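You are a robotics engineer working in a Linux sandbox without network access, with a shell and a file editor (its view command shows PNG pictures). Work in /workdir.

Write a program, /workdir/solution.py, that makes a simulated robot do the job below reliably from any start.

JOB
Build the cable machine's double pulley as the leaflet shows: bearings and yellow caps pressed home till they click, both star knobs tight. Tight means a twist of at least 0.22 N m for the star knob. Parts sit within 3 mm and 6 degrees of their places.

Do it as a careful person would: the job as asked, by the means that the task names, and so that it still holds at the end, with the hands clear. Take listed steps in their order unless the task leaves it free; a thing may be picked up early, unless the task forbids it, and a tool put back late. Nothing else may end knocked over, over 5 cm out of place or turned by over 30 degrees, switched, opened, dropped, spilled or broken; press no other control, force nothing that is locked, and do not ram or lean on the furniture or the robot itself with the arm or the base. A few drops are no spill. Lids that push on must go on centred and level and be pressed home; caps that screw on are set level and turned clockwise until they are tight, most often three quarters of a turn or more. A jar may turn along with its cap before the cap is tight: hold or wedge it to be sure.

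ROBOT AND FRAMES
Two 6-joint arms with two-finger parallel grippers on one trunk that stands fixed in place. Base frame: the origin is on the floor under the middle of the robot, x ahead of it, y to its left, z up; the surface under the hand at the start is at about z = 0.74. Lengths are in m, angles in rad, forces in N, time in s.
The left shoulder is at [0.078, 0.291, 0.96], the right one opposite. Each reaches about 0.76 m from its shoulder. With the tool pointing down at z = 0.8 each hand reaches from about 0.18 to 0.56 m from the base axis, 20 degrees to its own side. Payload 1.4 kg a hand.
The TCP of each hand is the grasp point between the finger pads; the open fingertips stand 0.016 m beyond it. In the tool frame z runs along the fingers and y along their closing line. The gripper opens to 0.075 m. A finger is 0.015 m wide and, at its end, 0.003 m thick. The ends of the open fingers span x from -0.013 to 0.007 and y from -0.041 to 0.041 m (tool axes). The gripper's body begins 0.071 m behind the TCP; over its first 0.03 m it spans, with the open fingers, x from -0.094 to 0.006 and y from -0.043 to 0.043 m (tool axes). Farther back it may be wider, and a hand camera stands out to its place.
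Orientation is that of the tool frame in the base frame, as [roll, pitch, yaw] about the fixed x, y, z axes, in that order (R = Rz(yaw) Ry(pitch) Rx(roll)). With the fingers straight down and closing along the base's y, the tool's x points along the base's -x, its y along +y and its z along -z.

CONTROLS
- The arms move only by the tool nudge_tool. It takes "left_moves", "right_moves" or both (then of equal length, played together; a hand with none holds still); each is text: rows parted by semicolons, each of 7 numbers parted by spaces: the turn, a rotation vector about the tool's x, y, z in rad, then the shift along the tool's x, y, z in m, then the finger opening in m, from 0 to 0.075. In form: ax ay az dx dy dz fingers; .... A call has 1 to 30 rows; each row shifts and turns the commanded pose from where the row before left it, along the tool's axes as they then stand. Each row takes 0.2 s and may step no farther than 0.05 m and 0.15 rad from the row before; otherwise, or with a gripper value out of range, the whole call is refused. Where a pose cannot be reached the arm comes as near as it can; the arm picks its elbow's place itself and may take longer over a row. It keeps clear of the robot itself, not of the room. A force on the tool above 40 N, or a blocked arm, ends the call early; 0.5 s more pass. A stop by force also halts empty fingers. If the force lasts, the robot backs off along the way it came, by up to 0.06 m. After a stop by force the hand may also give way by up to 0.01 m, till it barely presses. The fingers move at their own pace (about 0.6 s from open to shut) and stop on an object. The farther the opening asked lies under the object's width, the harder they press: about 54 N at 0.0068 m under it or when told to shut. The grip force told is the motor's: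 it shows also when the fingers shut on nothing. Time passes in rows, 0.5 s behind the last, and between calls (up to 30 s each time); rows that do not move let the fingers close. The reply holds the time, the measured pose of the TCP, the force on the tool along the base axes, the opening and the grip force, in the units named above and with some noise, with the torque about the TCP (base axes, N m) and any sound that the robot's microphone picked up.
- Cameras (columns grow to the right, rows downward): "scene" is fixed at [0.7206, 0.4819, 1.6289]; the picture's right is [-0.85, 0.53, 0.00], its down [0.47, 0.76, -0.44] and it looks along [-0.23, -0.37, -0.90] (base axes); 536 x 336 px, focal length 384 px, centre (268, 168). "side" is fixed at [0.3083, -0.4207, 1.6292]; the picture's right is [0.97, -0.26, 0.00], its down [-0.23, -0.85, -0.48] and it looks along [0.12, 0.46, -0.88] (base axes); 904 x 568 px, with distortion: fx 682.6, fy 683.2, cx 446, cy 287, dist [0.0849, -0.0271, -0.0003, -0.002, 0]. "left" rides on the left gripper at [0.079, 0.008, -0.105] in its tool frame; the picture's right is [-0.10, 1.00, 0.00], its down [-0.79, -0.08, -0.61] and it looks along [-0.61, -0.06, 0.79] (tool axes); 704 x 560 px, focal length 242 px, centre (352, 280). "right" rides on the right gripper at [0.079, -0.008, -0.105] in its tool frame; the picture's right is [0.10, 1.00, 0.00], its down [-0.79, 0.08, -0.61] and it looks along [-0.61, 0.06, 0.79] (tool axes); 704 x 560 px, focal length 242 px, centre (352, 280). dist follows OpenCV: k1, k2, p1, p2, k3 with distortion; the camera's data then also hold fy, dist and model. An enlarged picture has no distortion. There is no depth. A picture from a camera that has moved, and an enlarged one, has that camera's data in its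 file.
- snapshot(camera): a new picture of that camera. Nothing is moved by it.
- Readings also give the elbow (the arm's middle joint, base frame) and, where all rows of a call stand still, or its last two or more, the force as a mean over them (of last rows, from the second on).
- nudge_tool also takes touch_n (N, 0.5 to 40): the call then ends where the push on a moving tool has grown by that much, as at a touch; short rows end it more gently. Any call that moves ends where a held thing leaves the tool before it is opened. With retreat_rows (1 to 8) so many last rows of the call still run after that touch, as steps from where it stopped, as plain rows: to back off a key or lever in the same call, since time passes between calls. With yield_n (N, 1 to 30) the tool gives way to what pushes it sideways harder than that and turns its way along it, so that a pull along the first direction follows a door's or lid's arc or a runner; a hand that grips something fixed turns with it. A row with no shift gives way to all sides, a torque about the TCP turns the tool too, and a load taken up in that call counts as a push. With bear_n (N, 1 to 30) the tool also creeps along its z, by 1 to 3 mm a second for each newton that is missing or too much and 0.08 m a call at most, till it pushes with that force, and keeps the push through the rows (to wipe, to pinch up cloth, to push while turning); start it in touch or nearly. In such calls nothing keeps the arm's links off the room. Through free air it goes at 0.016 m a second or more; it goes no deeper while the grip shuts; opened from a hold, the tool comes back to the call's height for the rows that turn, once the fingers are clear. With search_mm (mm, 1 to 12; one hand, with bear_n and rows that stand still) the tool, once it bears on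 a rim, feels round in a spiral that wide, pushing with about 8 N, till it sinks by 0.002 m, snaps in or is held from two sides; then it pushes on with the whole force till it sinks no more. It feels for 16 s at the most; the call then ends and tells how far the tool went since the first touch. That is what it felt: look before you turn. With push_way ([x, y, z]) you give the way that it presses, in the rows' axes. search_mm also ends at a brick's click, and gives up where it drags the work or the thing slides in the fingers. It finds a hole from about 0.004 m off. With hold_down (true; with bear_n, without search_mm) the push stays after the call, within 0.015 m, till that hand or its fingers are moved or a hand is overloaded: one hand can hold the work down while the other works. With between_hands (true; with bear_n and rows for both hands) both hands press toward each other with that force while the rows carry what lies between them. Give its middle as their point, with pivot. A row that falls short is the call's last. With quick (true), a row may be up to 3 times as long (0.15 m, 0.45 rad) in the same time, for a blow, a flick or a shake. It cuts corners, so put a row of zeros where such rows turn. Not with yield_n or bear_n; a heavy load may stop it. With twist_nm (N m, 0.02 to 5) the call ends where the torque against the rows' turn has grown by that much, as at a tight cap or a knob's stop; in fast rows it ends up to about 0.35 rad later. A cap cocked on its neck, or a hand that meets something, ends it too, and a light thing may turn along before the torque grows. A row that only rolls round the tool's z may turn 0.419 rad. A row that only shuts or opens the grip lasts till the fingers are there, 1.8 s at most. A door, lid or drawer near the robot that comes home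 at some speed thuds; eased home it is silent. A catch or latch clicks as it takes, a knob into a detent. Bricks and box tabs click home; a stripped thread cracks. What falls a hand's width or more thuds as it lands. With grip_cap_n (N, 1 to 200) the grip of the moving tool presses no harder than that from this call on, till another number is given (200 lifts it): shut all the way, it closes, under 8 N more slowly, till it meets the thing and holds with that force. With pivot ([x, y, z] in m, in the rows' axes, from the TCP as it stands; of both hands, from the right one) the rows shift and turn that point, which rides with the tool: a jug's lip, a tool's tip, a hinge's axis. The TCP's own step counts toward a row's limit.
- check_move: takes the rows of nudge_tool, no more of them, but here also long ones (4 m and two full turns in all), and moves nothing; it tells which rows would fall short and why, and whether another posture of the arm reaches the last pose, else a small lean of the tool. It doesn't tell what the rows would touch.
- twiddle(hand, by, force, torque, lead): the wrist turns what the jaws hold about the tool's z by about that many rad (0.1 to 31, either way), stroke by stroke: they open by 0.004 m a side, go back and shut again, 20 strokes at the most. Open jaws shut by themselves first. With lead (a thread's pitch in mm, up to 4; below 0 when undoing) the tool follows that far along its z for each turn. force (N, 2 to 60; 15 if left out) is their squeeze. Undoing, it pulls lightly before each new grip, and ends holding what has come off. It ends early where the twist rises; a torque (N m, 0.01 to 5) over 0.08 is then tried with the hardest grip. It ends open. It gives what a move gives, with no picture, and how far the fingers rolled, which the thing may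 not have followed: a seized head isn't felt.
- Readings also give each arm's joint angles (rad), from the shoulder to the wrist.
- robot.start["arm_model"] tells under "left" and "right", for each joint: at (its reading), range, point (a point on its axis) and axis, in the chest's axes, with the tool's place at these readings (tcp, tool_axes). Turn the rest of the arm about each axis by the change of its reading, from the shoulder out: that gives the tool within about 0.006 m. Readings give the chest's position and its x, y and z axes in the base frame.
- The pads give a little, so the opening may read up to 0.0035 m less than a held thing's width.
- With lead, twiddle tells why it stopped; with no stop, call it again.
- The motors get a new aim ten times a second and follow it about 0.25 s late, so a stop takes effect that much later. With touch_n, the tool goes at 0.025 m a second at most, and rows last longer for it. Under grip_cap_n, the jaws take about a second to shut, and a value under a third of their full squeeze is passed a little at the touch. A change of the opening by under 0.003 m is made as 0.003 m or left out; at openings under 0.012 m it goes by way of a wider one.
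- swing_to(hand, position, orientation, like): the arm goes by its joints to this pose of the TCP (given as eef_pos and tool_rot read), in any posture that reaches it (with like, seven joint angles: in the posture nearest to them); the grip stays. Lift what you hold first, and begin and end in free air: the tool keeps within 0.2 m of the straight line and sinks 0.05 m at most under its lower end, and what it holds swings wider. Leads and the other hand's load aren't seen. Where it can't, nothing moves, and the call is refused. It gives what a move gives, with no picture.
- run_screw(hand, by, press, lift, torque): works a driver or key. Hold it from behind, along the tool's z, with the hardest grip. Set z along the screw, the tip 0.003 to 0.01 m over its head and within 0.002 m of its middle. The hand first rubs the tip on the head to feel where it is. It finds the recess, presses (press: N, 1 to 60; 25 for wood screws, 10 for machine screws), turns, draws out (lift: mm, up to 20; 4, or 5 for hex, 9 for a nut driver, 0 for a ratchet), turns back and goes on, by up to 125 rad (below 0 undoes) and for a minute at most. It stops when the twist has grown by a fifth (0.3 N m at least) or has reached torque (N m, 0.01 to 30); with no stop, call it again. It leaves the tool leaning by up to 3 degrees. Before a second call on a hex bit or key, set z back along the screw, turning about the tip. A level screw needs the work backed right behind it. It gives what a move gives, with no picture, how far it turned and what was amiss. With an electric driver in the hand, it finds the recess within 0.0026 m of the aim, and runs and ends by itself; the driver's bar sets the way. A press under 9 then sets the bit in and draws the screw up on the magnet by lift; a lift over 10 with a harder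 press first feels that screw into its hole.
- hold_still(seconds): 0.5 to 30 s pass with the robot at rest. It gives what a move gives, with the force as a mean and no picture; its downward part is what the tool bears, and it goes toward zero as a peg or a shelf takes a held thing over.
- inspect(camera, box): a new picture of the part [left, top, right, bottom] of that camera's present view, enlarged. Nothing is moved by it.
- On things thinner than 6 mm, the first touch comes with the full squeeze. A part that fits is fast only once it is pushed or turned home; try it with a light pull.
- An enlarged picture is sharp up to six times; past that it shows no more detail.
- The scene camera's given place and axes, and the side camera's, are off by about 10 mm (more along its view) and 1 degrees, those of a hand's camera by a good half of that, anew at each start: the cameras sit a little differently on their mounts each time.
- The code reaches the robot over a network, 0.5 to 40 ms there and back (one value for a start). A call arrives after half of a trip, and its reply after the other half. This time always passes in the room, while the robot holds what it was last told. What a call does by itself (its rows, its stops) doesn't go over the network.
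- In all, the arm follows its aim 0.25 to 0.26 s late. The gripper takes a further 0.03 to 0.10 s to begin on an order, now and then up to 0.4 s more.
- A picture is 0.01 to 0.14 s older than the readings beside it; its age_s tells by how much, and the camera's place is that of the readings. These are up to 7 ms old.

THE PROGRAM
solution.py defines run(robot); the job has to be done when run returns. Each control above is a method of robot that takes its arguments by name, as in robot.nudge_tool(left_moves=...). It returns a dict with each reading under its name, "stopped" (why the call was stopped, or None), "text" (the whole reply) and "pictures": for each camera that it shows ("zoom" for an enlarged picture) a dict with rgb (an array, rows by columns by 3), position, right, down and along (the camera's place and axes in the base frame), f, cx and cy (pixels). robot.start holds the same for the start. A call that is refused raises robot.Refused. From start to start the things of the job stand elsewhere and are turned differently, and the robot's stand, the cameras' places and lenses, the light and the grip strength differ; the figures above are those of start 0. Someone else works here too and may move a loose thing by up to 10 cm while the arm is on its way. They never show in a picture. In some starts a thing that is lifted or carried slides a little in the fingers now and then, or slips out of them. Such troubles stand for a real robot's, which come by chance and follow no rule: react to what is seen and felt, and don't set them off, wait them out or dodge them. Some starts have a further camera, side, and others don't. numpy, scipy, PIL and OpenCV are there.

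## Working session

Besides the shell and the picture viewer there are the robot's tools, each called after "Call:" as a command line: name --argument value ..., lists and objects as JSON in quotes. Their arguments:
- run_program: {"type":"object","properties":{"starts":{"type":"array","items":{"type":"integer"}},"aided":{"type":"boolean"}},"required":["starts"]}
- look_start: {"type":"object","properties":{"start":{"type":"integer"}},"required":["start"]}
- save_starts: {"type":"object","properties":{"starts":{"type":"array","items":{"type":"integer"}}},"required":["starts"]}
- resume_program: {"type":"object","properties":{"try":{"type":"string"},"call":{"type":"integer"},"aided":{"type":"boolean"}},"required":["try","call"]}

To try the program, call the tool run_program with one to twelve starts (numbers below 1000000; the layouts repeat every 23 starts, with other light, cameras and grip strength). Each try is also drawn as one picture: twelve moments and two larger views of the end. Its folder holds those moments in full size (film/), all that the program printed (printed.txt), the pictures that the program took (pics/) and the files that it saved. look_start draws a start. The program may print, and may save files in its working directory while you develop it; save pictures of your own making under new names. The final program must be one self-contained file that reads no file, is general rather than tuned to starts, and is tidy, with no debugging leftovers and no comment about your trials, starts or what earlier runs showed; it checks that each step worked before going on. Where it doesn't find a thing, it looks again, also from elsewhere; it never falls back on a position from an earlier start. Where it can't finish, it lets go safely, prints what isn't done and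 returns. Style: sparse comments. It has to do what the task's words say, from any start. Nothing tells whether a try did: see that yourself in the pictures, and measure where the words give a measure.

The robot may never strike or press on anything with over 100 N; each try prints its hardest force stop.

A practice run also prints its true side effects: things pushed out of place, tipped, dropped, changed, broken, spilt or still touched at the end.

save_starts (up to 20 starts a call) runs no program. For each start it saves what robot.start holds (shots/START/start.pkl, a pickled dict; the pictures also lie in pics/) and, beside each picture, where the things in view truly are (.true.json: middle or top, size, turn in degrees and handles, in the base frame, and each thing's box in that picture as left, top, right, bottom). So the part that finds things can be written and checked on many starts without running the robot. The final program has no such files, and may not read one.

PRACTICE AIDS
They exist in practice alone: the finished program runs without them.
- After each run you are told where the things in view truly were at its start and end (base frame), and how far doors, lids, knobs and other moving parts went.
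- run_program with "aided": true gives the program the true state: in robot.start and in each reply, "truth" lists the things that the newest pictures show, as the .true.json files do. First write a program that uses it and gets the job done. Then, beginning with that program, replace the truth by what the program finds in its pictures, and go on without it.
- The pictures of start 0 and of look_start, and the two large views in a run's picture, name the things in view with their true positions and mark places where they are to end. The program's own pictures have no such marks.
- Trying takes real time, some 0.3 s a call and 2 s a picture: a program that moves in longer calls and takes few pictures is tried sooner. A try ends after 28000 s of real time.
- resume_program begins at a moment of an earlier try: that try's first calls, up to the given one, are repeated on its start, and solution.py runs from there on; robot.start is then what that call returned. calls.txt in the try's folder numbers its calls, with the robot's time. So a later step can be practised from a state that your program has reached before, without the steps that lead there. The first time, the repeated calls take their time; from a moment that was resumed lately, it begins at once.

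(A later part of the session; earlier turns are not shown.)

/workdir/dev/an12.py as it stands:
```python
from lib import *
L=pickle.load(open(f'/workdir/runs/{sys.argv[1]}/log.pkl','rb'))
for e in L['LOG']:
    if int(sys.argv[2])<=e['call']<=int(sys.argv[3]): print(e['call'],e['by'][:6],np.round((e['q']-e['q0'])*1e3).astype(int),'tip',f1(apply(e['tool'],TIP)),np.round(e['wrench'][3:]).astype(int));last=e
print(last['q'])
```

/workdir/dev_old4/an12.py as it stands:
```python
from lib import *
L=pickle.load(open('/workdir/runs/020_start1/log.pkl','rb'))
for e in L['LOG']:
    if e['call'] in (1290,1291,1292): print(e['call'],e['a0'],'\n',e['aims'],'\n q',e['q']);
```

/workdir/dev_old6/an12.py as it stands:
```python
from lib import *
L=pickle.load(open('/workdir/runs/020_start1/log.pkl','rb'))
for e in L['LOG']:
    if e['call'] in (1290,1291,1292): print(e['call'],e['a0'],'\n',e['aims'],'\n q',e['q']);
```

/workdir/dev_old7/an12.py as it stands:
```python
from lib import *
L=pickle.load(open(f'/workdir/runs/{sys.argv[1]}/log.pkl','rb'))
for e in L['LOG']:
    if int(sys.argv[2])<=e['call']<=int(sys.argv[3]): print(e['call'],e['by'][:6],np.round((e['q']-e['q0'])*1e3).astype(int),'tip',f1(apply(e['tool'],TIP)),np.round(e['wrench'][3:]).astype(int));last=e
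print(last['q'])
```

Call:
run_program --starts '[235,231,232,233,243,245,258,230,234,237,247,248]'

```text
start 235: the program ran to its end; ended at 2255 s after 1368 calls; force stops 0; side effects: none; picture: runs/029_start235/film.png
truly, at the start (base frame, m): axle plate middle [0.337, 0.344, 0.77], turned -134.0 degrees; axle spacer middle [0.536, 0.272, 0.744], turned 87.0 degrees; axle spacer middle [0.242, 0.698, 0.744], turned 122.0 degrees; cable sheave middle [0.204, 0.56, 0.749], turned 171.0 degrees; axle spacer middle [0.42, 0.728, 0.744], turned 137.0 degrees; axle spacer middle [0.128, 0.68, 0.744], turned 179.0 degrees; cable sheave middle [0.426, 0.587, 0.749], turned -44.0 degrees; guard sleeve middle [0.459, 0.063, 0.757], turned 177.0 degrees; guard sleeve middle [0.623, 0.313, 0.757], turned 155.0 degrees; guard sleeve middle [0.654, 0.291, 0.757], turned 110.0 degrees; cover plate middle [0.514, 0.459, 0.756], turned -42.0 degrees; ball bearing middle [0.481, 0.292, 0.744], turned -171.0 degrees; star knob middle [0.343, 0.117, 0.752], turned -109.0 degrees; ball bearing middle [0.217, 0.335, 0.744], turned 96.0 degrees; star knob middle [0.5, 0.364, 0.752], turned -29.0 degrees; post cap middle [0.584, 0.157, 0.747], turned -90.0 degrees
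truly, at the end (base frame, m): axle plate middle [0.408, 0.376, 0.77], turned -90.0 degrees; axle spacer middle [0.409, 0.336, 0.749], turned 177.0 degrees; axle spacer middle [0.409, 0.336, 0.775], turned 152.0 degrees; cable sheave middle [0.408, 0.418, 0.762], turned -129.0 degrees; axle spacer middle [0.408, 0.418, 0.775], turned -119.0 degrees; axle spacer middle [0.408, 0.418, 0.749], turned -166.0 degrees; cable sheave middle [0.409, 0.335, 0.762], turned -14.0 degrees; guard sleeve middle [0.409, 0.296, 0.762], turned 117.0 degrees; guard sleeve middle [0.408, 0.457, 0.762], turned -114.0 degrees; guard sleeve middle [0.409, 0.376, 0.762], turned -162.0 degrees; cover plate middle [0.408, 0.377, 0.782], turned 90.0 degrees; ball bearing middle [0.409, 0.335, 0.766], turned -82.0 degrees; star knob middle [0.408, 0.417, 0.796], turned -24.0 degrees; ball bearing middle [0.408, 0.418, 0.766], turned 93.0 degrees; star knob middle [0.408, 0.335, 0.796], turned 63.0 degrees; post cap middle [0.409, 0.295, 0.792], turned 16.0 degrees
The double pulley is built.

start 231: the program ran to its end; ended at 2173 s after 1282 calls; force stops 0; side effects: none; picture: runs/029_start231/film.png
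truly, at the start (base frame, m): axle plate middle [0.305, 0.154, 0.77], turned 178.0 degrees; axle spacer middle [0.563, 0.169, 0.744], turned -130.0 degrees; axle spacer middle [0.496, 0.255, 0.744], turned 34.0 degrees; cable sheave middle [0.506, 0.431, 0.749], turned -72.0 degrees; axle spacer middle [0.355, 0.387, 0.744], turned 74.0 degrees; axle spacer middle [0.529, 0.318, 0.744], turned 135.0 degrees; cable sheave middle [0.509, 0.574, 0.749], turned -6.0 degrees; guard sleeve middle [0.631, -0.084, 0.757], turned -28.0 degrees; guard sleeve middle [0.544, 0.031, 0.757], turned 89.0 degrees; guard sleeve middle [0.361, -0.01, 0.757], turned -132.0 degrees; cover plate middle [0.66, 0.109, 0.756], turned -89.0 degrees; ball bearing middle [0.48, 0.099, 0.744], turned 116.0 degrees; star knob middle [0.536, -0.292, 0.752], turned -17.0 degrees; ball bearing middle [0.571, 0.236, 0.744], turned 155.0 degrees; star knob middle [0.523, -0.052, 0.752], turned -84.0 degrees; post cap middle [0.565, -0.141, 0.747], turned -1.0 degrees
truly, at the end (base frame, m): axle plate middle [0.34, 0.078, 0.77], turned -123.0 degrees; axle spacer middle [0.318, 0.043, 0.749], turned 124.0 degrees; axle spacer middle [0.363, 0.112, 0.749], turned 89.0 degrees; cable sheave middle [0.363, 0.112, 0.762], turned -29.0 degrees; axle spacer middle [0.318, 0.043, 0.775], turned -62.0 degrees; axle spacer middle [0.363, 0.113, 0.775], turned -167.0 degrees; cable sheave middle [0.318, 0.043, 0.762], turned -157.0 degrees; guard sleeve middle [0.341, 0.078, 0.762], turned 116.0 degrees; guard sleeve middle [0.297, 0.009, 0.762], turned -119.0 degrees; cover plate middle [0.341, 0.077, 0.782], turned -123.0 degrees; ball bearing middle [0.318, 0.043, 0.766], turned 129.0 degrees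; star knob middle [0.318, 0.043, 0.796], turned -2.0 degrees; ball bearing middle [0.363, 0.112, 0.766], turned -149.0 degrees; star knob middle [0.363, 0.112, 0.796], turned -52.0 degrees; post cap middle [0.297, 0.009, 0.792], turned 42.0 degrees; post cap middle [0.384, 0.146, 0.792], turned -12.0 degrees
The double pulley is built.

start 232: the program ran to its end; ended at 2232 s after 1273 calls; force stops 0; side effects: none; picture: runs/029_start232/film.png
truly, at the start (base frame, m): axle plate middle [0.486, 0.064, 0.77], turned -86.0 degrees; axle spacer middle [0.567, 0.224, 0.744], turned -60.0 degrees; axle spacer middle [0.364, 0.057, 0.744], turned 26.0 degrees; cable sheave middle [0.563, 0.31, 0.749], turned 54.0 degrees; axle spacer middle [0.276, 0.228, 0.744], turned 97.0 degrees; axle spacer middle [0.49, 0.188, 0.744], turned 20.0 degrees; cable sheave middle [0.54, 0.462, 0.749], turned -61.0 degrees; guard sleeve middle [0.573, -0.107, 0.757], turned -168.0 degrees; guard sleeve middle [0.381, -0.185, 0.757], turned 97.0 degrees; guard sleeve middle [0.622, -0.207, 0.757], turned 51.0 degrees; cover plate middle [0.646, 0.083, 0.756], turned -92.0 degrees; ball bearing middle [0.379, 0.138, 0.744], turned 17.0 degrees; star knob middle [0.349, -0.009, 0.752], turned -15.0 degrees; ball bearing middle [0.648, 0.268, 0.744], turned 4.0 degrees; star knob middle [0.645, -0.275, 0.752], turned -174.0 degrees; post cap middle [0.671, -0.151, 0.747], turned -162.0 degrees
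truly, at the end (base frame, m): axle plate middle [0.291, 0.056, 0.77], turned -107.0 degrees; axle spacer middle [0.279, 0.017, 0.775], turned -152.0 degrees; axle spacer middle [0.304, 0.096, 0.749], turned 39.0 degrees; cable sheave middle [0.304, 0.095, 0.762], turned -55.0 degrees; axle spacer middle [0.304, 0.095, 0.775], turned 95.0 degrees; axle spacer middle [0.28, 0.016, 0.749], turned -72.0 degrees; cable sheave middle [0.279, 0.016, 0.762], turned 179.0 degrees; guard sleeve middle [0.291, 0.056, 0.762], turned -111.0 degrees; guard sleeve middle [0.316, 0.133, 0.762], turned 154.0 degrees; guard sleeve middle [0.267, -0.021, 0.762], turned 108.0 degrees; cover plate middle [0.291, 0.056, 0.782], turned 73.0 degrees; ball bearing middle [0.304, 0.095, 0.766], turned -59.0 degrees; star knob middle [0.304, 0.095, 0.796], turned -120.0 degrees; ball bearing middle [0.279, 0.016, 0.766], turned -103.0 degrees; star knob middle [0.279, 0.017, 0.796], turned -80.0 degrees; post cap middle [0.267, -0.021, 0.792], turned -104.0 degrees
The double pulley is built.

start 233: the program ran to its end; ended at 2308 s after 1391 calls; force stops 0; side effects: none; picture: runs/029_start233/film.png
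truly, at the start (base frame, m): axle plate middle [0.377, 0.177, 0.77], turned 62.0 degrees; axle spacer middle [0.44, 0.053, 0.744], turned 150.0 degrees; axle spacer middle [0.428, 0.324, 0.744], turned -22.0 degrees; cable sheave middle [0.505, 0.33, 0.749], turned -175.0 degrees; axle spacer middle [0.532, 0.152, 0.744], turned -145.0 degrees; axle spacer middle [0.668, 0.288, 0.744], turned 179.0 degrees; cable sheave middle [0.694, 0.452, 0.749], turned 73.0 degrees; guard sleeve middle [0.392, 0.037, 0.757], turned -28.0 degrees; guard sleeve middle [0.666, -0.251, 0.757], turned -94.0 degrees; guard sleeve middle [0.628, -0.077, 0.757], turned -123.0 degrees; cover plate middle [0.621, 0.089, 0.756], turned -91.0 degrees; ball bearing middle [0.506, 0.26, 0.744], turned -72.0 degrees; star knob middle [0.404, -0.211, 0.752], turned 88.0 degrees; ball bearing middle [0.525, 0.5, 0.744], turned 103.0 degrees; star knob middle [0.529, 0.085, 0.752], turned 43.0 degrees; post cap middle [0.571, -0.178, 0.747], turned 42.0 degrees
truly, at the end (base frame, m): axle plate middle [0.307, -0.008, 0.77], turned 73.0 degrees; axle spacer middle [0.295, -0.047, 0.749], turned 177.0 degrees; axle spacer middle [0.319, 0.031, 0.749], turned -129.0 degrees; cable sheave middle [0.295, -0.047, 0.762], turned 78.0 degrees; axle spacer middle [0.294, -0.047, 0.775], turned 123.0 degrees; axle spacer middle [0.32, 0.031, 0.775], turned 71.0 degrees; cable sheave middle [0.32, 0.031, 0.762], turned -50.0 degrees; guard sleeve middle [0.283, -0.085, 0.762], turned -91.0 degrees; guard sleeve middle [0.332, 0.07, 0.762], turned -22.0 degrees; guard sleeve middle [0.308, -0.008, 0.762], turned -80.0 degrees; cover plate middle [0.307, -0.008, 0.782], turned 73.0 degrees; ball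 bearing middle [0.295, -0.047, 0.766], turned 179.0 degrees; star knob middle [0.295, -0.047, 0.796], turned 155.0 degrees; ball bearing middle [0.32, 0.031, 0.766], turned -19.0 degrees; star knob middle [0.32, 0.031, 0.796], turned -51.0 degrees; post cap middle [0.307, -0.008, 0.792], turned 102.0 degrees
The double pulley is built.

start 243: the program ran to its end; ended at 2189 s after 1274 calls; force stops 0; side effects: none; picture: runs/029_start243/film.png
truly, at the start (base frame, m): axle plate middle [0.502, 0.08, 0.77], turned -75.0 degrees; axle spacer middle [0.589, 0.144, 0.744], turned 76.0 degrees; axle spacer middle [0.448, 0.209, 0.744], turned -160.0 degrees; cable sheave middle [0.635, 0.207, 0.749], turned 72.0 degrees; axle spacer middle [0.297, 0.185, 0.744], turned -96.0 degrees; axle spacer middle [0.35, 0.228, 0.744], turned 64.0 degrees; cable sheave middle [0.525, 0.287, 0.749], turned -71.0 degrees; guard sleeve middle [0.413, 0.037, 0.757], turned -101.0 degrees; guard sleeve middle [0.368, 0.034, 0.757], turned -105.0 degrees; guard sleeve middle [0.495, -0.162, 0.757], turned -101.0 degrees; cover plate middle [0.612, 0.014, 0.756], turned -97.0 degrees; ball bearing middle [0.55, 0.411, 0.744], turned -72.0 degrees; star knob middle [0.442, -0.237, 0.752], turned -17.0 degrees; ball bearing middle [0.496, 0.372, 0.744], turned -73.0 degrees; star knob middle [0.648, -0.4, 0.752], turned -174.0 degrees; post cap middle [0.323, -0.02, 0.747], turned 41.0 degrees
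truly, at the end (base frame, m): axle plate middle [0.261, 0.009, 0.77], turned -90.0 degrees; axle spacer middle [0.261, -0.031, 0.775], turned 0.0 degrees; axle spacer middle [0.261, -0.032, 0.749], turned 125.0 degrees; cable sheave middle [0.26, -0.032, 0.762], turned 13.0 degrees; axle spacer middle [0.261, 0.05, 0.775], turned -67.0 degrees; axle spacer middle [0.261, 0.05, 0.749], turned -12.0 degrees; cable sheave middle [0.261, 0.051, 0.762], turned -164.0 degrees; guard sleeve middle [0.261, 0.09, 0.762], turned -55.0 degrees; guard sleeve middle [0.261, -0.072, 0.762], turned -150.0 degrees; guard sleeve middle [0.261, 0.01, 0.762], turned -26.0 degrees; cover plate middle [0.261, 0.01, 0.782], turned -90.0 degrees; ball bearing middle [0.261, 0.051, 0.766], turned -164.0 degrees; star knob middle [0.261, 0.05, 0.796], turned 52.0 degrees; ball bearing middle [0.26, -0.032, 0.766], turned -170.0 degrees; star knob middle [0.261, -0.032, 0.796], turned -89.0 degrees; post cap middle [0.26, -0.072, 0.792], turned 23.0 degrees
The double pulley is built.

start 245: the program ran to its end; ended at 2116 s after 1262 calls; force stops 0; side effects: none; picture: runs/029_start245/film.png
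truly, at the start (base frame, m): axle plate middle [0.518, -0.033, 0.77], turned -87.0 degrees; axle spacer middle [0.37, 0.188, 0.744], turned -41.0 degrees; axle spacer middle [0.455, -0.211, 0.744], turned -51.0 degrees; cable sheave middle [0.347, 0.065, 0.749], turned -95.0 degrees; axle spacer middle [0.352, 0.272, 0.744], turned 6.0 degrees; axle spacer middle [0.493, 0.097, 0.744], turned -127.0 degrees; cable sheave middle [0.556, 0.197, 0.749], turned 177.0 degrees; guard sleeve middle [0.451, -0.253, 0.757], turned -41.0 degrees; guard sleeve middle [0.556, -0.188, 0.757], turned -22.0 degrees; guard sleeve middle [0.37, -0.325, 0.757], turned 125.0 degrees; cover plate middle [0.623, 0.051, 0.756], turned -78.0 degrees; ball bearing middle [0.667, -0.137, 0.744], turned 84.0 degrees; star knob middle [0.368, -0.024, 0.752], turned 106.0 degrees; ball bearing middle [0.471, 0.249, 0.744], turned -55.0 degrees; star knob middle [0.526, -0.306, 0.752], turned -47.0 degrees; post cap middle [0.622, -0.315, 0.747], turned -122.0 degrees
truly, at the end (base frame, m): axle plate middle [0.291, -0.052, 0.77], turned -77.0 degrees; axle spacer middle [0.3, -0.092, 0.749], turned -103.0 degrees; axle spacer middle [0.3, -0.092, 0.775], turned -7.0 degrees; cable sheave middle [0.3, -0.092, 0.762], turned -128.0 degrees; axle spacer middle [0.282, -0.012, 0.775], turned -71.0 degrees; axle spacer middle [0.283, -0.012, 0.749], turned -176.0 degrees; cable sheave middle [0.282, -0.012, 0.762], turned 114.0 degrees; guard sleeve middle [0.291, -0.052, 0.762], turned 62.0 degrees; guard sleeve middle [0.274, 0.027, 0.762], turned 66.0 degrees; guard sleeve middle [0.309, -0.131, 0.762], turned -132.0 degrees; cover plate middle [0.291, -0.052, 0.782], turned -77.0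 degrees; ball bearing middle [0.3, -0.092, 0.766], turned -174.0 degrees; star knob middle [0.282, -0.012, 0.796], turned 65.0 degrees; ball bearing middle [0.282, -0.012, 0.766], turned -133.0 degrees; star knob middle [0.3, -0.092, 0.796], turned 41.0 degrees; post cap middle [0.291, -0.052, 0.792], turned -16.0 degrees
The double pulley is built.

start 258: the program ran to its end; ended at 2135 s after 1264 calls; force stops 0; side effects: none; picture: runs/029_start258/film.png
truly, at the start (base frame, m): axle plate middle [0.337, 0.344, 0.77], turned -134.0 degrees; axle spacer middle [0.536, 0.272, 0.744], turned 87.0 degrees; axle spacer middle [0.242, 0.698, 0.744], turned 122.0 degrees; cable sheave middle [0.204, 0.56, 0.749], turned 171.0 degrees; axle spacer middle [0.42, 0.728, 0.744], turned 137.0 degrees; cable sheave middle [0.426, 0.587, 0.749], turned -44.0 degrees; guard sleeve middle [0.459, 0.063, 0.757], turned 177.0 degrees; guard sleeve middle [0.623, 0.313, 0.757], turned 155.0 degrees; guard sleeve middle [0.654, 0.291, 0.757], turned 110.0 degrees; cover plate middle [0.514, 0.459, 0.756], turned -42.0 degrees; ball bearing middle [0.481, 0.292, 0.744], turned -171.0 degrees; star knob middle [0.343, 0.117, 0.752], turned -109.0 degrees; ball bearing middle [0.217, 0.335, 0.744], turned 96.0 degrees; star knob middle [0.5, 0.364, 0.752], turned -29.0 degrees; post cap middle [0.584, 0.157, 0.747], turned -90.0 degrees; post cap middle [0.585, 0.083, 0.747], turned 79.0 degrees
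truly, at the end (base frame, m): axle plate middle [0.406, 0.372, 0.77], turned -86.0 degrees; axle spacer middle [0.409, 0.331, 0.749], turned 180.0 degrees; axle spacer middle [0.409, 0.331, 0.775], turned 155.0 degrees; cable sheave middle [0.404, 0.413, 0.762], turned -125.0 degrees; axle spacer middle [0.404, 0.413, 0.775], turned -131.0 degrees; cable sheave middle [0.409, 0.331, 0.762], turned 4.0 degrees; guard sleeve middle [0.412, 0.291, 0.762], turned 115.0 degrees; guard sleeve middle [0.401, 0.452, 0.762], turned -111.0 degrees; guard sleeve middle [0.407, 0.372, 0.762], turned -160.0 degrees; cover plate middle [0.406, 0.372, 0.782], turned 94.0 degrees; ball bearing middle [0.409, 0.331, 0.766], turned -78.0 degrees; star knob middle [0.404, 0.413, 0.796], turned -41.0 degrees; ball bearing middle [0.404, 0.413, 0.766], turned 84.0 degrees; star knob middle [0.409, 0.331, 0.796], turned 70.0 degrees; post cap middle [0.412, 0.291, 0.792], turned 18.0 degrees; post cap middle [0.406, 0.372, 0.792], turned -157.0 degrees
The double pulley is built.

start 230: the program ran to its end; ended at 2152 s after 1294 calls; force stops 0; side effects: none; picture: runs/029_start230/film.png
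truly, at the start (base frame, m): axle plate middle [0.417, 0.072, 0.77], turned 5.0 degrees; axle spacer middle [0.659, 0.389, 0.744], turned 80.0 degrees; axle spacer middle [0.537, 0.416, 0.744], turned -82.0 degrees; cable sheave middle [0.378, 0.289, 0.749], turned 163.0 degrees; axle spacer middle [0.385, 0.161, 0.744], turned 104.0 degrees; axle spacer middle [0.57, 0.069, 0.744], turned 14.0 degrees; cable sheave middle [0.51, 0.177, 0.749], turned 15.0 degrees; guard sleeve middle [0.303, -0.021, 0.757], turned 18.0 degrees; guard sleeve middle [0.469, -0.016, 0.757], turned -132.0 degrees; guard sleeve middle [0.537, -0.251, 0.757], turned -175.0 degrees; cover plate middle [0.655, 0.117, 0.756], turned -94.0 degrees; ball bearing middle [0.623, 0.254, 0.744], turned -138.0 degrees; star knob middle [0.571, -0.135, 0.752], turned 52.0 degrees; ball bearing middle [0.565, 0.328, 0.744], turned 137.0 degrees; star knob middle [0.406, -0.257, 0.752], turned 115.0 degrees; post cap middle [0.614, -0.257, 0.747], turned -130.0 degrees
truly, at the end (base frame, m): axle plate middle [0.363, 0.006, 0.77], turned -92.0 degrees; axle spacer middle [0.362, -0.035, 0.775], turned -14.0 degrees; axle spacer middle [0.362, -0.036, 0.749], turned 154.0 degrees; cable sheave middle [0.362, -0.035, 0.762], turned 86.0 degrees; axle spacer middle [0.365, 0.047, 0.749], turned 40.0 degrees; axle spacer middle [0.366, 0.047, 0.775], turned -49.0 degrees; cable sheave middle [0.365, 0.047, 0.762], turned -64.0 degrees; guard sleeve middle [0.36, -0.075, 0.762], turned -14.0 degrees; guard sleeve middle [0.366, 0.087, 0.762], turned -72.0 degrees; guard sleeve middle [0.364, 0.005, 0.762], turned -88.0 degrees; cover plate middle [0.364, 0.005, 0.782], turned -92.0 degrees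; ball bearing middle [0.362, -0.035, 0.766], turned 146.0 degrees; star knob middle [0.365, 0.047, 0.796], turned 109.0 degrees; ball bearing middle [0.365, 0.047, 0.766], turned 43.0 degrees; star knob middle [0.362, -0.035, 0.796], turned 146.0 degrees; post cap middle [0.36, -0.075, 0.792], turned -40.0 degrees
The double pulley is built.

start 234: the program ran to its end; ended at 2169 s after 1221 calls; force stops 0; side effects: none; picture: runs/029_start234/film.png
truly, at the start (base frame, m): axle plate middle [0.512, 0.108, 0.77], turned -86.0 degrees; axle spacer middle [0.599, 0.189, 0.744], turned 139.0 degrees; cable sheave middle [0.354, 0.441, 0.749], turned 157.0 degrees; axle spacer middle [0.419, 0.322, 0.744], turned 64.0 degrees; axle spacer middle [0.368, 0.206, 0.744], turned -145.0 degrees; cable sheave middle [0.613, 0.269, 0.749], turned -61.0 degrees; guard sleeve middle [0.469, 0.248, 0.757], turned 134.0 degrees; guard sleeve middle [0.555, -0.249, 0.757], turned -76.0 degrees; guard sleeve middle [0.721, -0.076, 0.757], turned 124.0 degrees; cover plate middle [0.598, 0.059, 0.756], turned -88.0 degrees; ball bearing middle [0.577, 0.378, 0.744], turned -101.0 degrees; star knob middle [0.605, -0.085, 0.752], turned -26.0 degrees; ball bearing middle [0.65, 0.42, 0.744], turned -49.0 degrees; star knob middle [0.416, 0.129, 0.752], turned 144.0 degrees; post cap middle [0.474, -0.239, 0.747], turned 153.0 degrees; post cap middle [0.362, 0.022, 0.747], turned 112.0 degrees
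truly, at the end (base frame, m): axle plate middle [0.289, 0.002, 0.77], turned -106.0 degrees; axle spacer middle [0.277, -0.038, 0.749], turned 47.0 degrees; cable sheave middle [0.3, 0.042, 0.762], turned 21.0 degrees; axle spacer middle [0.3, 0.041, 0.775], turned -42.0 degrees; axle spacer middle [0.3, 0.041, 0.749], turned 121.0 degrees; cable sheave middle [0.277, -0.037, 0.762], turned -167.0 degrees; guard sleeve middle [0.289, 0.002, 0.762], turned 29.0 degrees; guard sleeve middle [0.311, 0.08, 0.762], turned -2.0 degrees; guard sleeve middle [0.267, -0.076, 0.762], turned 168.0 degrees; cover plate middle [0.289, 0.001, 0.782], turned -106.0 degrees; ball bearing middle [0.3, 0.042, 0.766], turned 144.0 degrees; star knob middle [0.278, -0.038, 0.796], turned 35.0 degrees; ball bearing middle [0.277, -0.037, 0.766], turned -169.0 degrees; star knob middle [0.3, 0.041, 0.796], turned 153.0 degrees; post cap middle [0.289, 0.002, 0.792], turned -135.0 degrees; post cap middle [0.267, -0.076, 0.792], turned 23.0 degrees
The double pulley is built.

start 237: the program ran to its end; ended at 2301 s after 1404 calls; force stops 0; side effects: none; picture: runs/029_start237/film.png
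truly, at the start (base frame, m): axle plate middle [0.559, 0.056, 0.77], turned -93.0 degrees; axle spacer middle [0.669, 0.283, 0.744], turned -79.0 degrees; axle spacer middle [0.461, 0.188, 0.744], turned -139.0 degrees; cable sheave middle [0.445, 0.286, 0.749], turned 146.0 degrees; axle spacer middle [0.388, 0.043, 0.744], turned 172.0 degrees; axle spacer middle [0.564, 0.207, 0.744], turned 150.0 degrees; cable sheave middle [0.748, 0.314, 0.749], turned 112.0 degrees; guard sleeve middle [0.499, -0.049, 0.757], turned -74.0 degrees; guard sleeve middle [0.515, -0.327, 0.757], turned -159.0 degrees; guard sleeve middle [0.657, -0.326, 0.757], turned 35.0 degrees; cover plate middle [0.682, 0.149, 0.756], turned -92.0 degrees; ball bearing middle [0.567, 0.487, 0.744], turned 119.0 degrees; star knob middle [0.48, 0.076, 0.752], turned 100.0 degrees; ball bearing middle [0.505, 0.41, 0.744], turned -130.0 degrees; star knob middle [0.471, -0.214, 0.752], turned -86.0 degrees; post cap middle [0.476, -0.263, 0.747], turned 8.0 degrees
truly, at the end (base frame, m): axle plate middle [0.306, 0.004, 0.77], turned -106.0 degrees; axle spacer middle [0.318, 0.044, 0.775], turned 178.0 degrees; axle spacer middle [0.295, -0.035, 0.749], turned 130.0 degrees; cable sheave middle [0.294, -0.034, 0.762], turned 41.0 degrees; axle spacer middle [0.318, 0.043, 0.749], turned 95.0 degrees; axle spacer middle [0.295, -0.035, 0.775], turned 59.0 degrees; cable sheave middle [0.318, 0.044, 0.762], turned 6.0 degrees; guard sleeve middle [0.283, -0.074, 0.762], turned -24.0 degrees; guard sleeve middle [0.306, 0.004, 0.762], turned -86.0 degrees; guard sleeve middle [0.329, 0.082, 0.762], turned 109.0 degrees; cover plate middle [0.306, 0.004, 0.782], turned 74.0 degrees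; ball bearing middle [0.318, 0.044, 0.766], turned -16.0 degrees; star knob middle [0.318, 0.044, 0.796], turned 59.0 degrees; ball bearing middle [0.294, -0.034, 0.766], turned 109.0 degrees; star knob middle [0.295, -0.035, 0.796], turned -7.0 degrees; post cap middle [0.329, 0.082, 0.792], turned 80.0 degrees
The double pulley is built.

start 247: the program ran to its end; ended at 2221 s after 1305 calls; force stops 0; side effects: none; picture: runs/029_start247/film.png
truly, at the start (base frame, m): axle plate middle [0.531, 0.046, 0.77], turned -96.0 degrees; axle spacer middle [0.64, 0.25, 0.744], turned -149.0 degrees; axle spacer middle [0.64, 0.343, 0.744], turned -154.0 degrees; cable sheave middle [0.46, 0.342, 0.749], turned 153.0 degrees; axle spacer middle [0.351, 0.157, 0.744], turned -158.0 degrees; axle spacer middle [0.683, 0.052, 0.744], turned 23.0 degrees; cable sheave middle [0.547, 0.341, 0.749], turned 169.0 degrees; guard sleeve middle [0.532, 0.186, 0.757], turned 79.0 degrees; guard sleeve middle [0.311, -0.011, 0.757], turned -110.0 degrees; guard sleeve middle [0.635, -0.191, 0.757], turned 37.0 degrees; cover plate middle [0.623, 0.07, 0.756], turned -90.0 degrees; ball bearing middle [0.427, 0.216, 0.744], turned -151.0 degrees; star knob middle [0.632, -0.089, 0.752], turned 34.0 degrees; ball bearing middle [0.368, 0.096, 0.744], turned -120.0 degrees; star knob middle [0.283, -0.083, 0.752], turned -10.0 degrees; post cap middle [0.439, -0.169, 0.747], turned -69.0 degrees
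truly, at the end (base frame, m): axle plate middle [0.388, 0.005, 0.77], turned -121.0 degrees; axle spacer middle [0.367, -0.031, 0.775], turned 90.0 degrees; axle spacer middle [0.409, 0.039, 0.749], turned 83.0 degrees; cable sheave middle [0.409, 0.04, 0.762], turned 32.0 degrees; axle spacer middle [0.367, -0.03, 0.749], turned -164.0 degrees; axle spacer middle [0.409, 0.039, 0.775], turned -100.0 degrees; cable sheave middle [0.367, -0.03, 0.762], turned -152.0 degrees; guard sleeve middle [0.346, -0.065, 0.762], turned -27.0 degrees; guard sleeve middle [0.388, 0.005, 0.762], turned 172.0 degrees; guard sleeve middle [0.43, 0.074, 0.762], turned 81.0 degrees; cover plate middle [0.388, 0.004, 0.782], turned 59.0 degrees; ball bearing middle [0.367, -0.03, 0.766], turned 103.0 degrees; star knob middle [0.409, 0.04, 0.796], turned 44.0 degrees; ball bearing middle [0.409, 0.04, 0.766], turned 150.0 degrees; star knob middle [0.367, -0.03, 0.796], turned 36.0 degrees; post cap middle [0.346, -0.065, 0.792], turned -23.0 degrees
The double pulley is built.

start 248: the program ran to its end; ended at 2325 s after 1368 calls; force stops 0; side effects: none; picture: runs/029_start248/film.png
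truly, at the start (base frame, m): axle plate middle [0.532, 0.172, 0.77], turned 178.0 degrees; axle spacer middle [0.687, 0.262, 0.744], turned 4.0 degrees; axle spacer middle [0.617, 0.374, 0.744], turned -26.0 degrees; cable sheave middle [0.552, 0.273, 0.749], turned -173.0 degrees; axle spacer middle [0.511, 0.367, 0.744], turned 174.0 degrees; axle spacer middle [0.671, 0.346, 0.744], turned 179.0 degrees; cable sheave middle [0.339, 0.314, 0.749], turned 161.0 degrees; guard sleeve middle [0.556, 0.083, 0.757], turned -178.0 degrees; guard sleeve middle [0.428, -0.23, 0.757], turned -7.0 degrees; guard sleeve middle [0.424, -0.153, 0.757], turned -96.0 degrees; cover plate middle [0.673, 0.02, 0.756], turned -90.0 degrees; ball bearing middle [0.529, -0.198, 0.744], turned 69.0 degrees; star knob middle [0.505, -0.269, 0.752], turned 128.0 degrees; ball bearing middle [0.489, 0.055, 0.744], turned -106.0 degrees; star knob middle [0.591, 0.024, 0.752], turned -62.0 degrees; post cap middle [0.603, -0.067, 0.747], turned -38.0 degrees
truly, at the end (base frame, m): axle plate middle [0.317, 0.005, 0.77], turned 70.0 degrees; axle spacer middle [0.331, 0.044, 0.775], turned -104.0 degrees; axle spacer middle [0.303, -0.033, 0.749], turned -118.0 degrees; cable sheave middle [0.33, 0.044, 0.762], turned 84.0 degrees; axle spacer middle [0.331, 0.043, 0.749], turned 50.0 degrees; axle spacer middle [0.302, -0.034, 0.775], turned 69.0 degrees; cable sheave middle [0.303, -0.033, 0.762], turned 36.0 degrees; guard sleeve middle [0.289, -0.071, 0.762], turned 102.0 degrees; guard sleeve middle [0.317, 0.005, 0.762], turned 49.0 degrees; guard sleeve middle [0.345, 0.081, 0.762], turned -41.0 degrees; cover plate middle [0.318, 0.005, 0.782], turned -110.0 degrees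; ball bearing middle [0.33, 0.044, 0.766], turned 126.0 degrees; star knob middle [0.331, 0.044, 0.796], turned -137.0 degrees; ball bearing middle [0.303, -0.033, 0.766], turned -65.0 degrees; star knob middle [0.303, -0.033, 0.796], turned -166.0 degrees; post cap middle [0.289, -0.071, 0.792], turned 17.0 degrees
The double pulley is built.
```

```bash
cd /workdir; for d in runs/029_*; do echo == $d; grep "FAILED\|CRASH\|blocked\|   ! [^h]\|thud\|crack\|END" $d/out.txt | cut -c1-200; echo clicks $(grep -c "heard: snap" $d/out.txt); done; grep -h "heard" runs/02[789]_*/out.txt | cut -d' ' -f2- | cut -c1-40 | sort | uniq -c
```

```text
== runs/029_start230
84/19 FAILED the spacer is not where it was ['mount', 'fetch', 'pick', 'measure', 'see_thing']
1294/190 END 17 sim 2152 real 3888 cpu 105
clicks 5
== runs/029_start231
1282/192 END 17 sim 2174 real 3886 cpu 93
clicks 5
== runs/029_start232
1070/154 FAILED the right arm does not reach ['mount', 'screw', 'twist', 'need']
1273/190 END 17 sim 2232 real 3967 cpu 143
clicks 5
== runs/029_start233
1391/194 END 17 sim 2308 real 3825 cpu 87
clicks 5
== runs/029_start234
1221/189 END 17 sim 2169 real 3900 cpu 126
clicks 5
== runs/029_start235
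121/28 FAILED the sheave is not where it was ['mount', 'fetch', 'pick', 'measure', 'see_thing']
270/57    ! the left forearm leant on something, up to 5 N
271/57    ! the left forearm leant on something, up to 14 N
272/57    ! the left forearm leant on something, up to 15 N
273/57    ! the left forearm leant on something, up to 11 N
275/57 FAILED the bearing is not between the fingers ['mount', 'fetch', 'bring', 'carry', 'pick', 'grip']
579/120 blocked [1.1 -5.1 -0.2]
1368/197 END 17 sim 2255 real 4164 cpu 110
clicks 5
== runs/029_start237
597/119    ! stopped in row 9 (left hand): the held thing left the tool; the commanded pose is now the measured one
597/119 FAILED stopped in row 9 (left hand): the held thing left the tool; the commanded pose is now the measured one ['mount', 'fetch', 'bring', 'carry', 'put_down', 'travel', 'cross', 'lift', 'follo
1404/203 END 17 sim 2301 real 3970 cpu 85
clicks 5
== runs/029_start243
186/41    ! stopped in row 12 (left hand): the held thing left the tool; the commanded pose is now the measured one
186/41 FAILED stopped in row 12 (left hand): the held thing left the tool; the commanded pose is now the measured one ['mount', 'thread', 'lift', 'follow', '_logged', 'play']
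530/113 blocked [-2.8 -0.9 0.6]
797/136    ! right hand out of reach, approached as far as the arm can: row 2 (row 2: the arm would meet the robot's body; short by 0.008 m and 0.035 rad)
797/136 FAILED the right arm does not reach ['mount', 'screw', 'twist', '_logged', 'play']
799/136    ! right hand out of reach, approached as far as the arm can: row 1 (row 1: the arm can't take that pose from this posture; short by 0.0 m and 0.052 rad)
799/136 FAILED the right arm does not reach ['free_hands', 'let_go', 'set_opening', '_logged', 'play']
1274/193 END 17 sim 2189 real 4006 cpu 124
clicks 5
== runs/029_start245
1262/189 END 17 sim 2116 real 3812 cpu 71
clicks 5
== runs/029_start247
1305/196 END 17 sim 2221 real 3942 cpu 79
clicks 5
== runs/029_start248
142/28 FAILED the sheave is not where it was ['mount', 'fetch', 'pick', 'measure', 'see_thing']
1368/197 END 17 sim 2325 real 3952 cpu 98
clicks 5
== runs/029_start258
504/104    ! stopped in row 8 (left hand): the held thing left the tool; the commanded pose is now the measured one
504/104 FAILED stopped in row 8 (left hand): the held thing left the tool; the commanded pose is now the measured one ['mount', 'thread', 'lift', 'follow', '_logged', 'play']
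1264/185 END 17 sim 2135 real 3890 cpu 81
clicks 5
    152    ! heard: snap
      1    ! heard: snap | stopped in row 7 (rig
```

View /workdir/runs/029_start235/film.png

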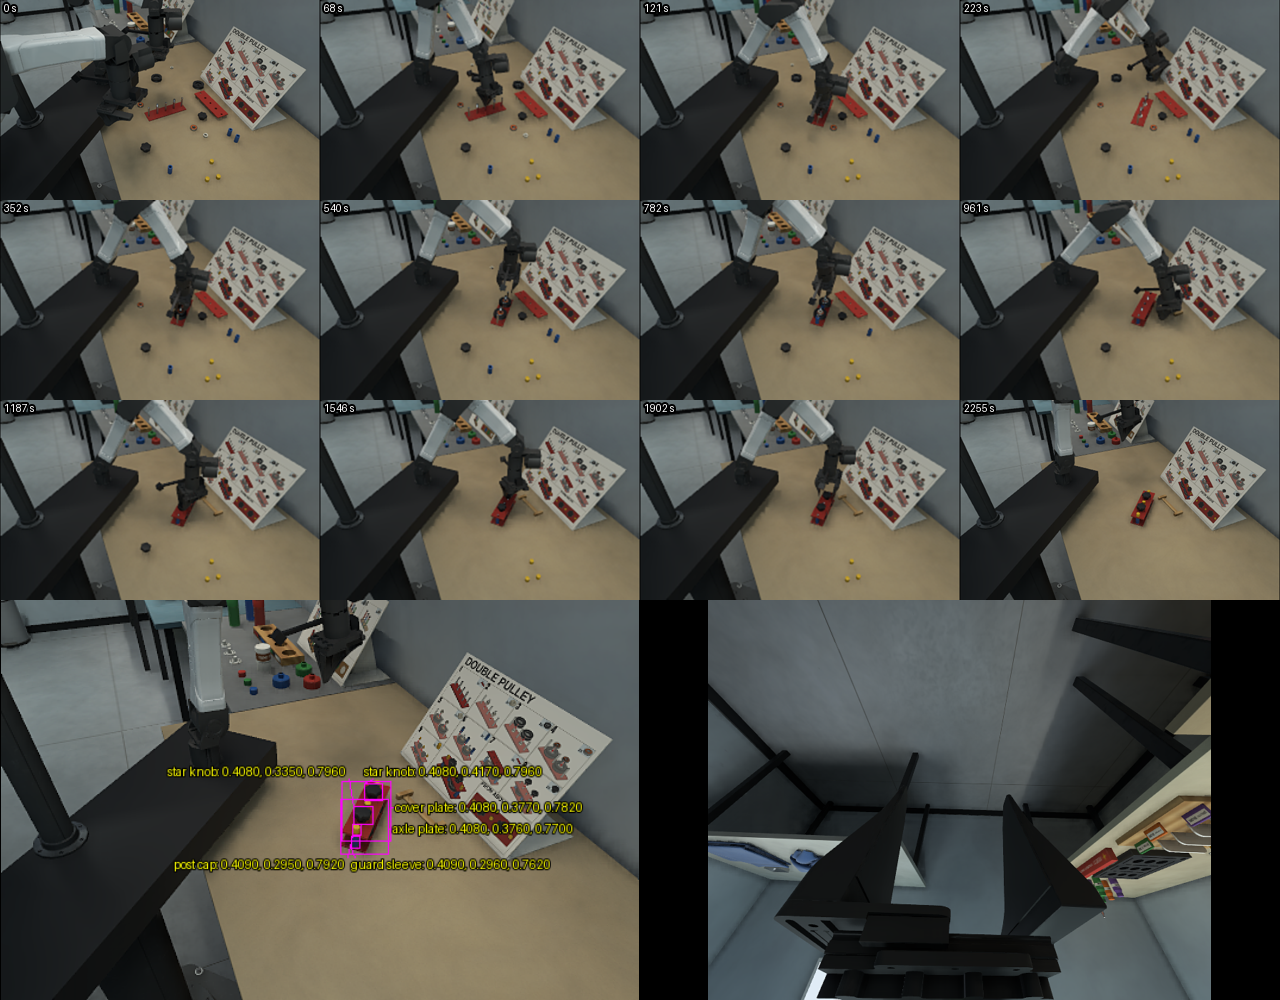

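```bash
cd /workdir; awk -F/ '$1>=255 && $1<=345' runs/029_start235/out.txt | grep -v "slab\|cand" | cut -c1-170; grep -A12 "PICK bearing.*tilt -" runs/029_start258/out.txt | cut -c1-150; grep -l leant runs/*/out.txt; cd dev; python3 an12.py 029_start235 262 275
```

```text
270/57    ! the left forearm leant on something, up to 5 N
271/57    ! the left forearm leant on something, up to 14 N
271/57 short [8.4]
272/57    ! the left forearm leant on something, up to 15 N
272/57 short [10.2]
272/57 at [4.0 0.0 15.5]
273/57    ! the left forearm leant on something, up to 11 N
274/57 grip w 24.3 f 0
275/57 FAILED the bearing is not between the fingers ['mount', 'fetch', 'bring', 'carry', 'pick', 'grip']
290/59 plate left q 0.78 n 312 [-1.4 4.9 -2.9 -0.0 0.4 -0.2]
290/59 SURVEY 0 {'spacer': 1}
296/60 SURVEY 1 {}
296/60 CHECKPOINT 5 sim 445 real 555 cpu 57
296/60 PICK bearing left yaw 15 tilt -32 [215.6 336.8 740.0]
299/61 thing bearing q 0.61 n 80 [0.0 0.1 115.4 -1.7 -1.5 -1.0] [213.9 335.3 739.0]
301/62 thing bearing q 0.64 n 85 [0.0 -0.1 54.4 -0.0 0.2 4.5] [213.9 335.5 743.4]
303/63 thing bearing q 0.64 n 84 [-0.0 -0.2 110.2 -0.0 0.2 -1.1] [213.8 335.6 742.4]
310/63 short [1.1]
310/63 at [-6.4 -1.9 6.4]
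312/63 grip w 28.5 f 32
312/63 PUT bearing [490.0 275.0 740.0] -1.7453292519943295
316/63 down [488.6 276.6 741.1] w 28.5
319/63 PICK bearing left yaw 5 tilt 16 [488.6 276.6 740.0]
322/64 thing bearing q 0.95 n 126 [-0.2 -0.6 0.2 1.3 -1.4 -0.7] [489.8 275.2 739.3]
324/65 thing bearing q 0.64 n 85 [-0.6 -1.3 -117.6 -4.3 -0.3 3.7] [485.6 274.9 743.1]
326/66 thing bearing q 0.78 n 103 [-1.3 -1.2 -148.0 3.0 -0.4 -2.2] [488.6 274.5 740.9]
330/66 short [-0.1]
330/66 at [1.5 -3.9 -0.1]
332/66 grip w 28.9 f 48
334/67 load bearing q 0.66 n 84 [-2.2 11.3 1.2 -1.5 -0.0 1.8] w 28.9
334/67 THREAD bearing 0.041 cost 0.53 yaw 8 [1.7 0.1 17.6] [-283.9 1.0 -958.9]
336/68 plate left q 0.68 n 133 [1.7 -4.7 4.7 -0.5 1.1 -0.0]
337/69 load bearing q 0.99 n 127 [2.0 -7.0 -0.1 -0.8 -0.2 1.0] w 28.9
337/69 post q 0.64 n 36 [0.1 -0.0 0.0]
339/70 plate left q 0.73 n 104 [1.4 -0.3 -1.3 0.1 -0.2 -0.2]
343/70 aligned [0.0 0.0 -0.4] [-0.1 0.0 0.2 -4.8] [0.2 -1.1 1.9]
344/70 dipped [-0.9 0.8 -4.5]
345/70 sunk [-0.2 -0.1 26.2] [ 3.3  0.7 -0.5]
215/48 PICK bearing left yaw 15 tilt -32 [216.3 337.8 740.0]
218/49 thing bearing q 0.65 n 86 [0.0 -0.0 -71.2 -1.1 -0.5 -0.7] [215.2 337.3 739.3]
220/50 thing bearing q 0.59 n 78 [0.1 0.2 1.2 0.7 0.1 -2.1] [215.9 337.4 737.2]
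236/50 short [4.7]
237/50 short [5.4]
237/50 at [-3.2 -0.8 10.7]
239/50 grip w 28.1 f 33
239/50 PUT bearing [490.0 275.0 740.0] -1.7453292519943295
243/50 down [487.8 276.0 736.6] w 28.1
246/50 PICK bearing left yaw 5 tilt 20 [487.8 276.0 740.0]
249/51 thing bearing q 0.96 n 127 [-0.4 -0.4 0.0 0.8 0.5 -0.3] [488.6 276.5 739.7]
251/52 thing bearing q 0.84 n 111 [-0.3 -1.5 0.5 1.6 1.1 -1.0] [490.2 277.6 738.7]
255/52 short [1.6]
runs/029_start235/out.txt
262 pulse [ -1   9 -10  11   0   0] tip [216.2 336.1 748.3] [3 1 3]
263 pulse [ 0  7 -8  9  0  0] tip [216.1 336.1 748.6] [3 2 3]
264 pulse [-3  8 -9  8  0  0] tip [216.1 336.5 748.5] [1 0 4]
265 pulse [-1  8 -9 10 -1  0] tip [216.2 336.6 748.8] [2 0 4]
266 pulse [  2  15 -17  17  -1   0] tip [216.3 336.1 749.0] [4 1 5]
267 pulse [  1   9 -11  11   1   0] tip [216.4 336.2 749.2] [2 0 4]
268 pulse [  2  25 -28  28   1   0] tip [216.7 336.0 749.3] [4 1 2]
269 pulse [  0  18 -19  21   0   0] tip [216.7 335.9 749.6] [3 2 6]
270 pulse [  0  16 -17  17   0   0] tip [216.9 335.9 749.8] [2 0 2]
271 follow [ -2  14 -19  18  -2  -1] tip [218.0 336.2 750.2] [-1  1  5]
272 follow [ -1  21 -31  33  -1  -5] tip [219.7 336.8 751.9] [-1  0 10]
273 relax [-1 -2 -2  0  0  0] tip [220.5 337.3 752.0] [-2  0  1]
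274 set_op [1 0 0 1 0 0] tip [220.6 337.2 752.2] [-2  0 -1]
275 set_op [0 0 0 0 0 0] tip [220.6 337.2 752.2] [-2  0  0]
[-0.219   0.925   1.8378  1.1268  1.5705  0.0031]
```

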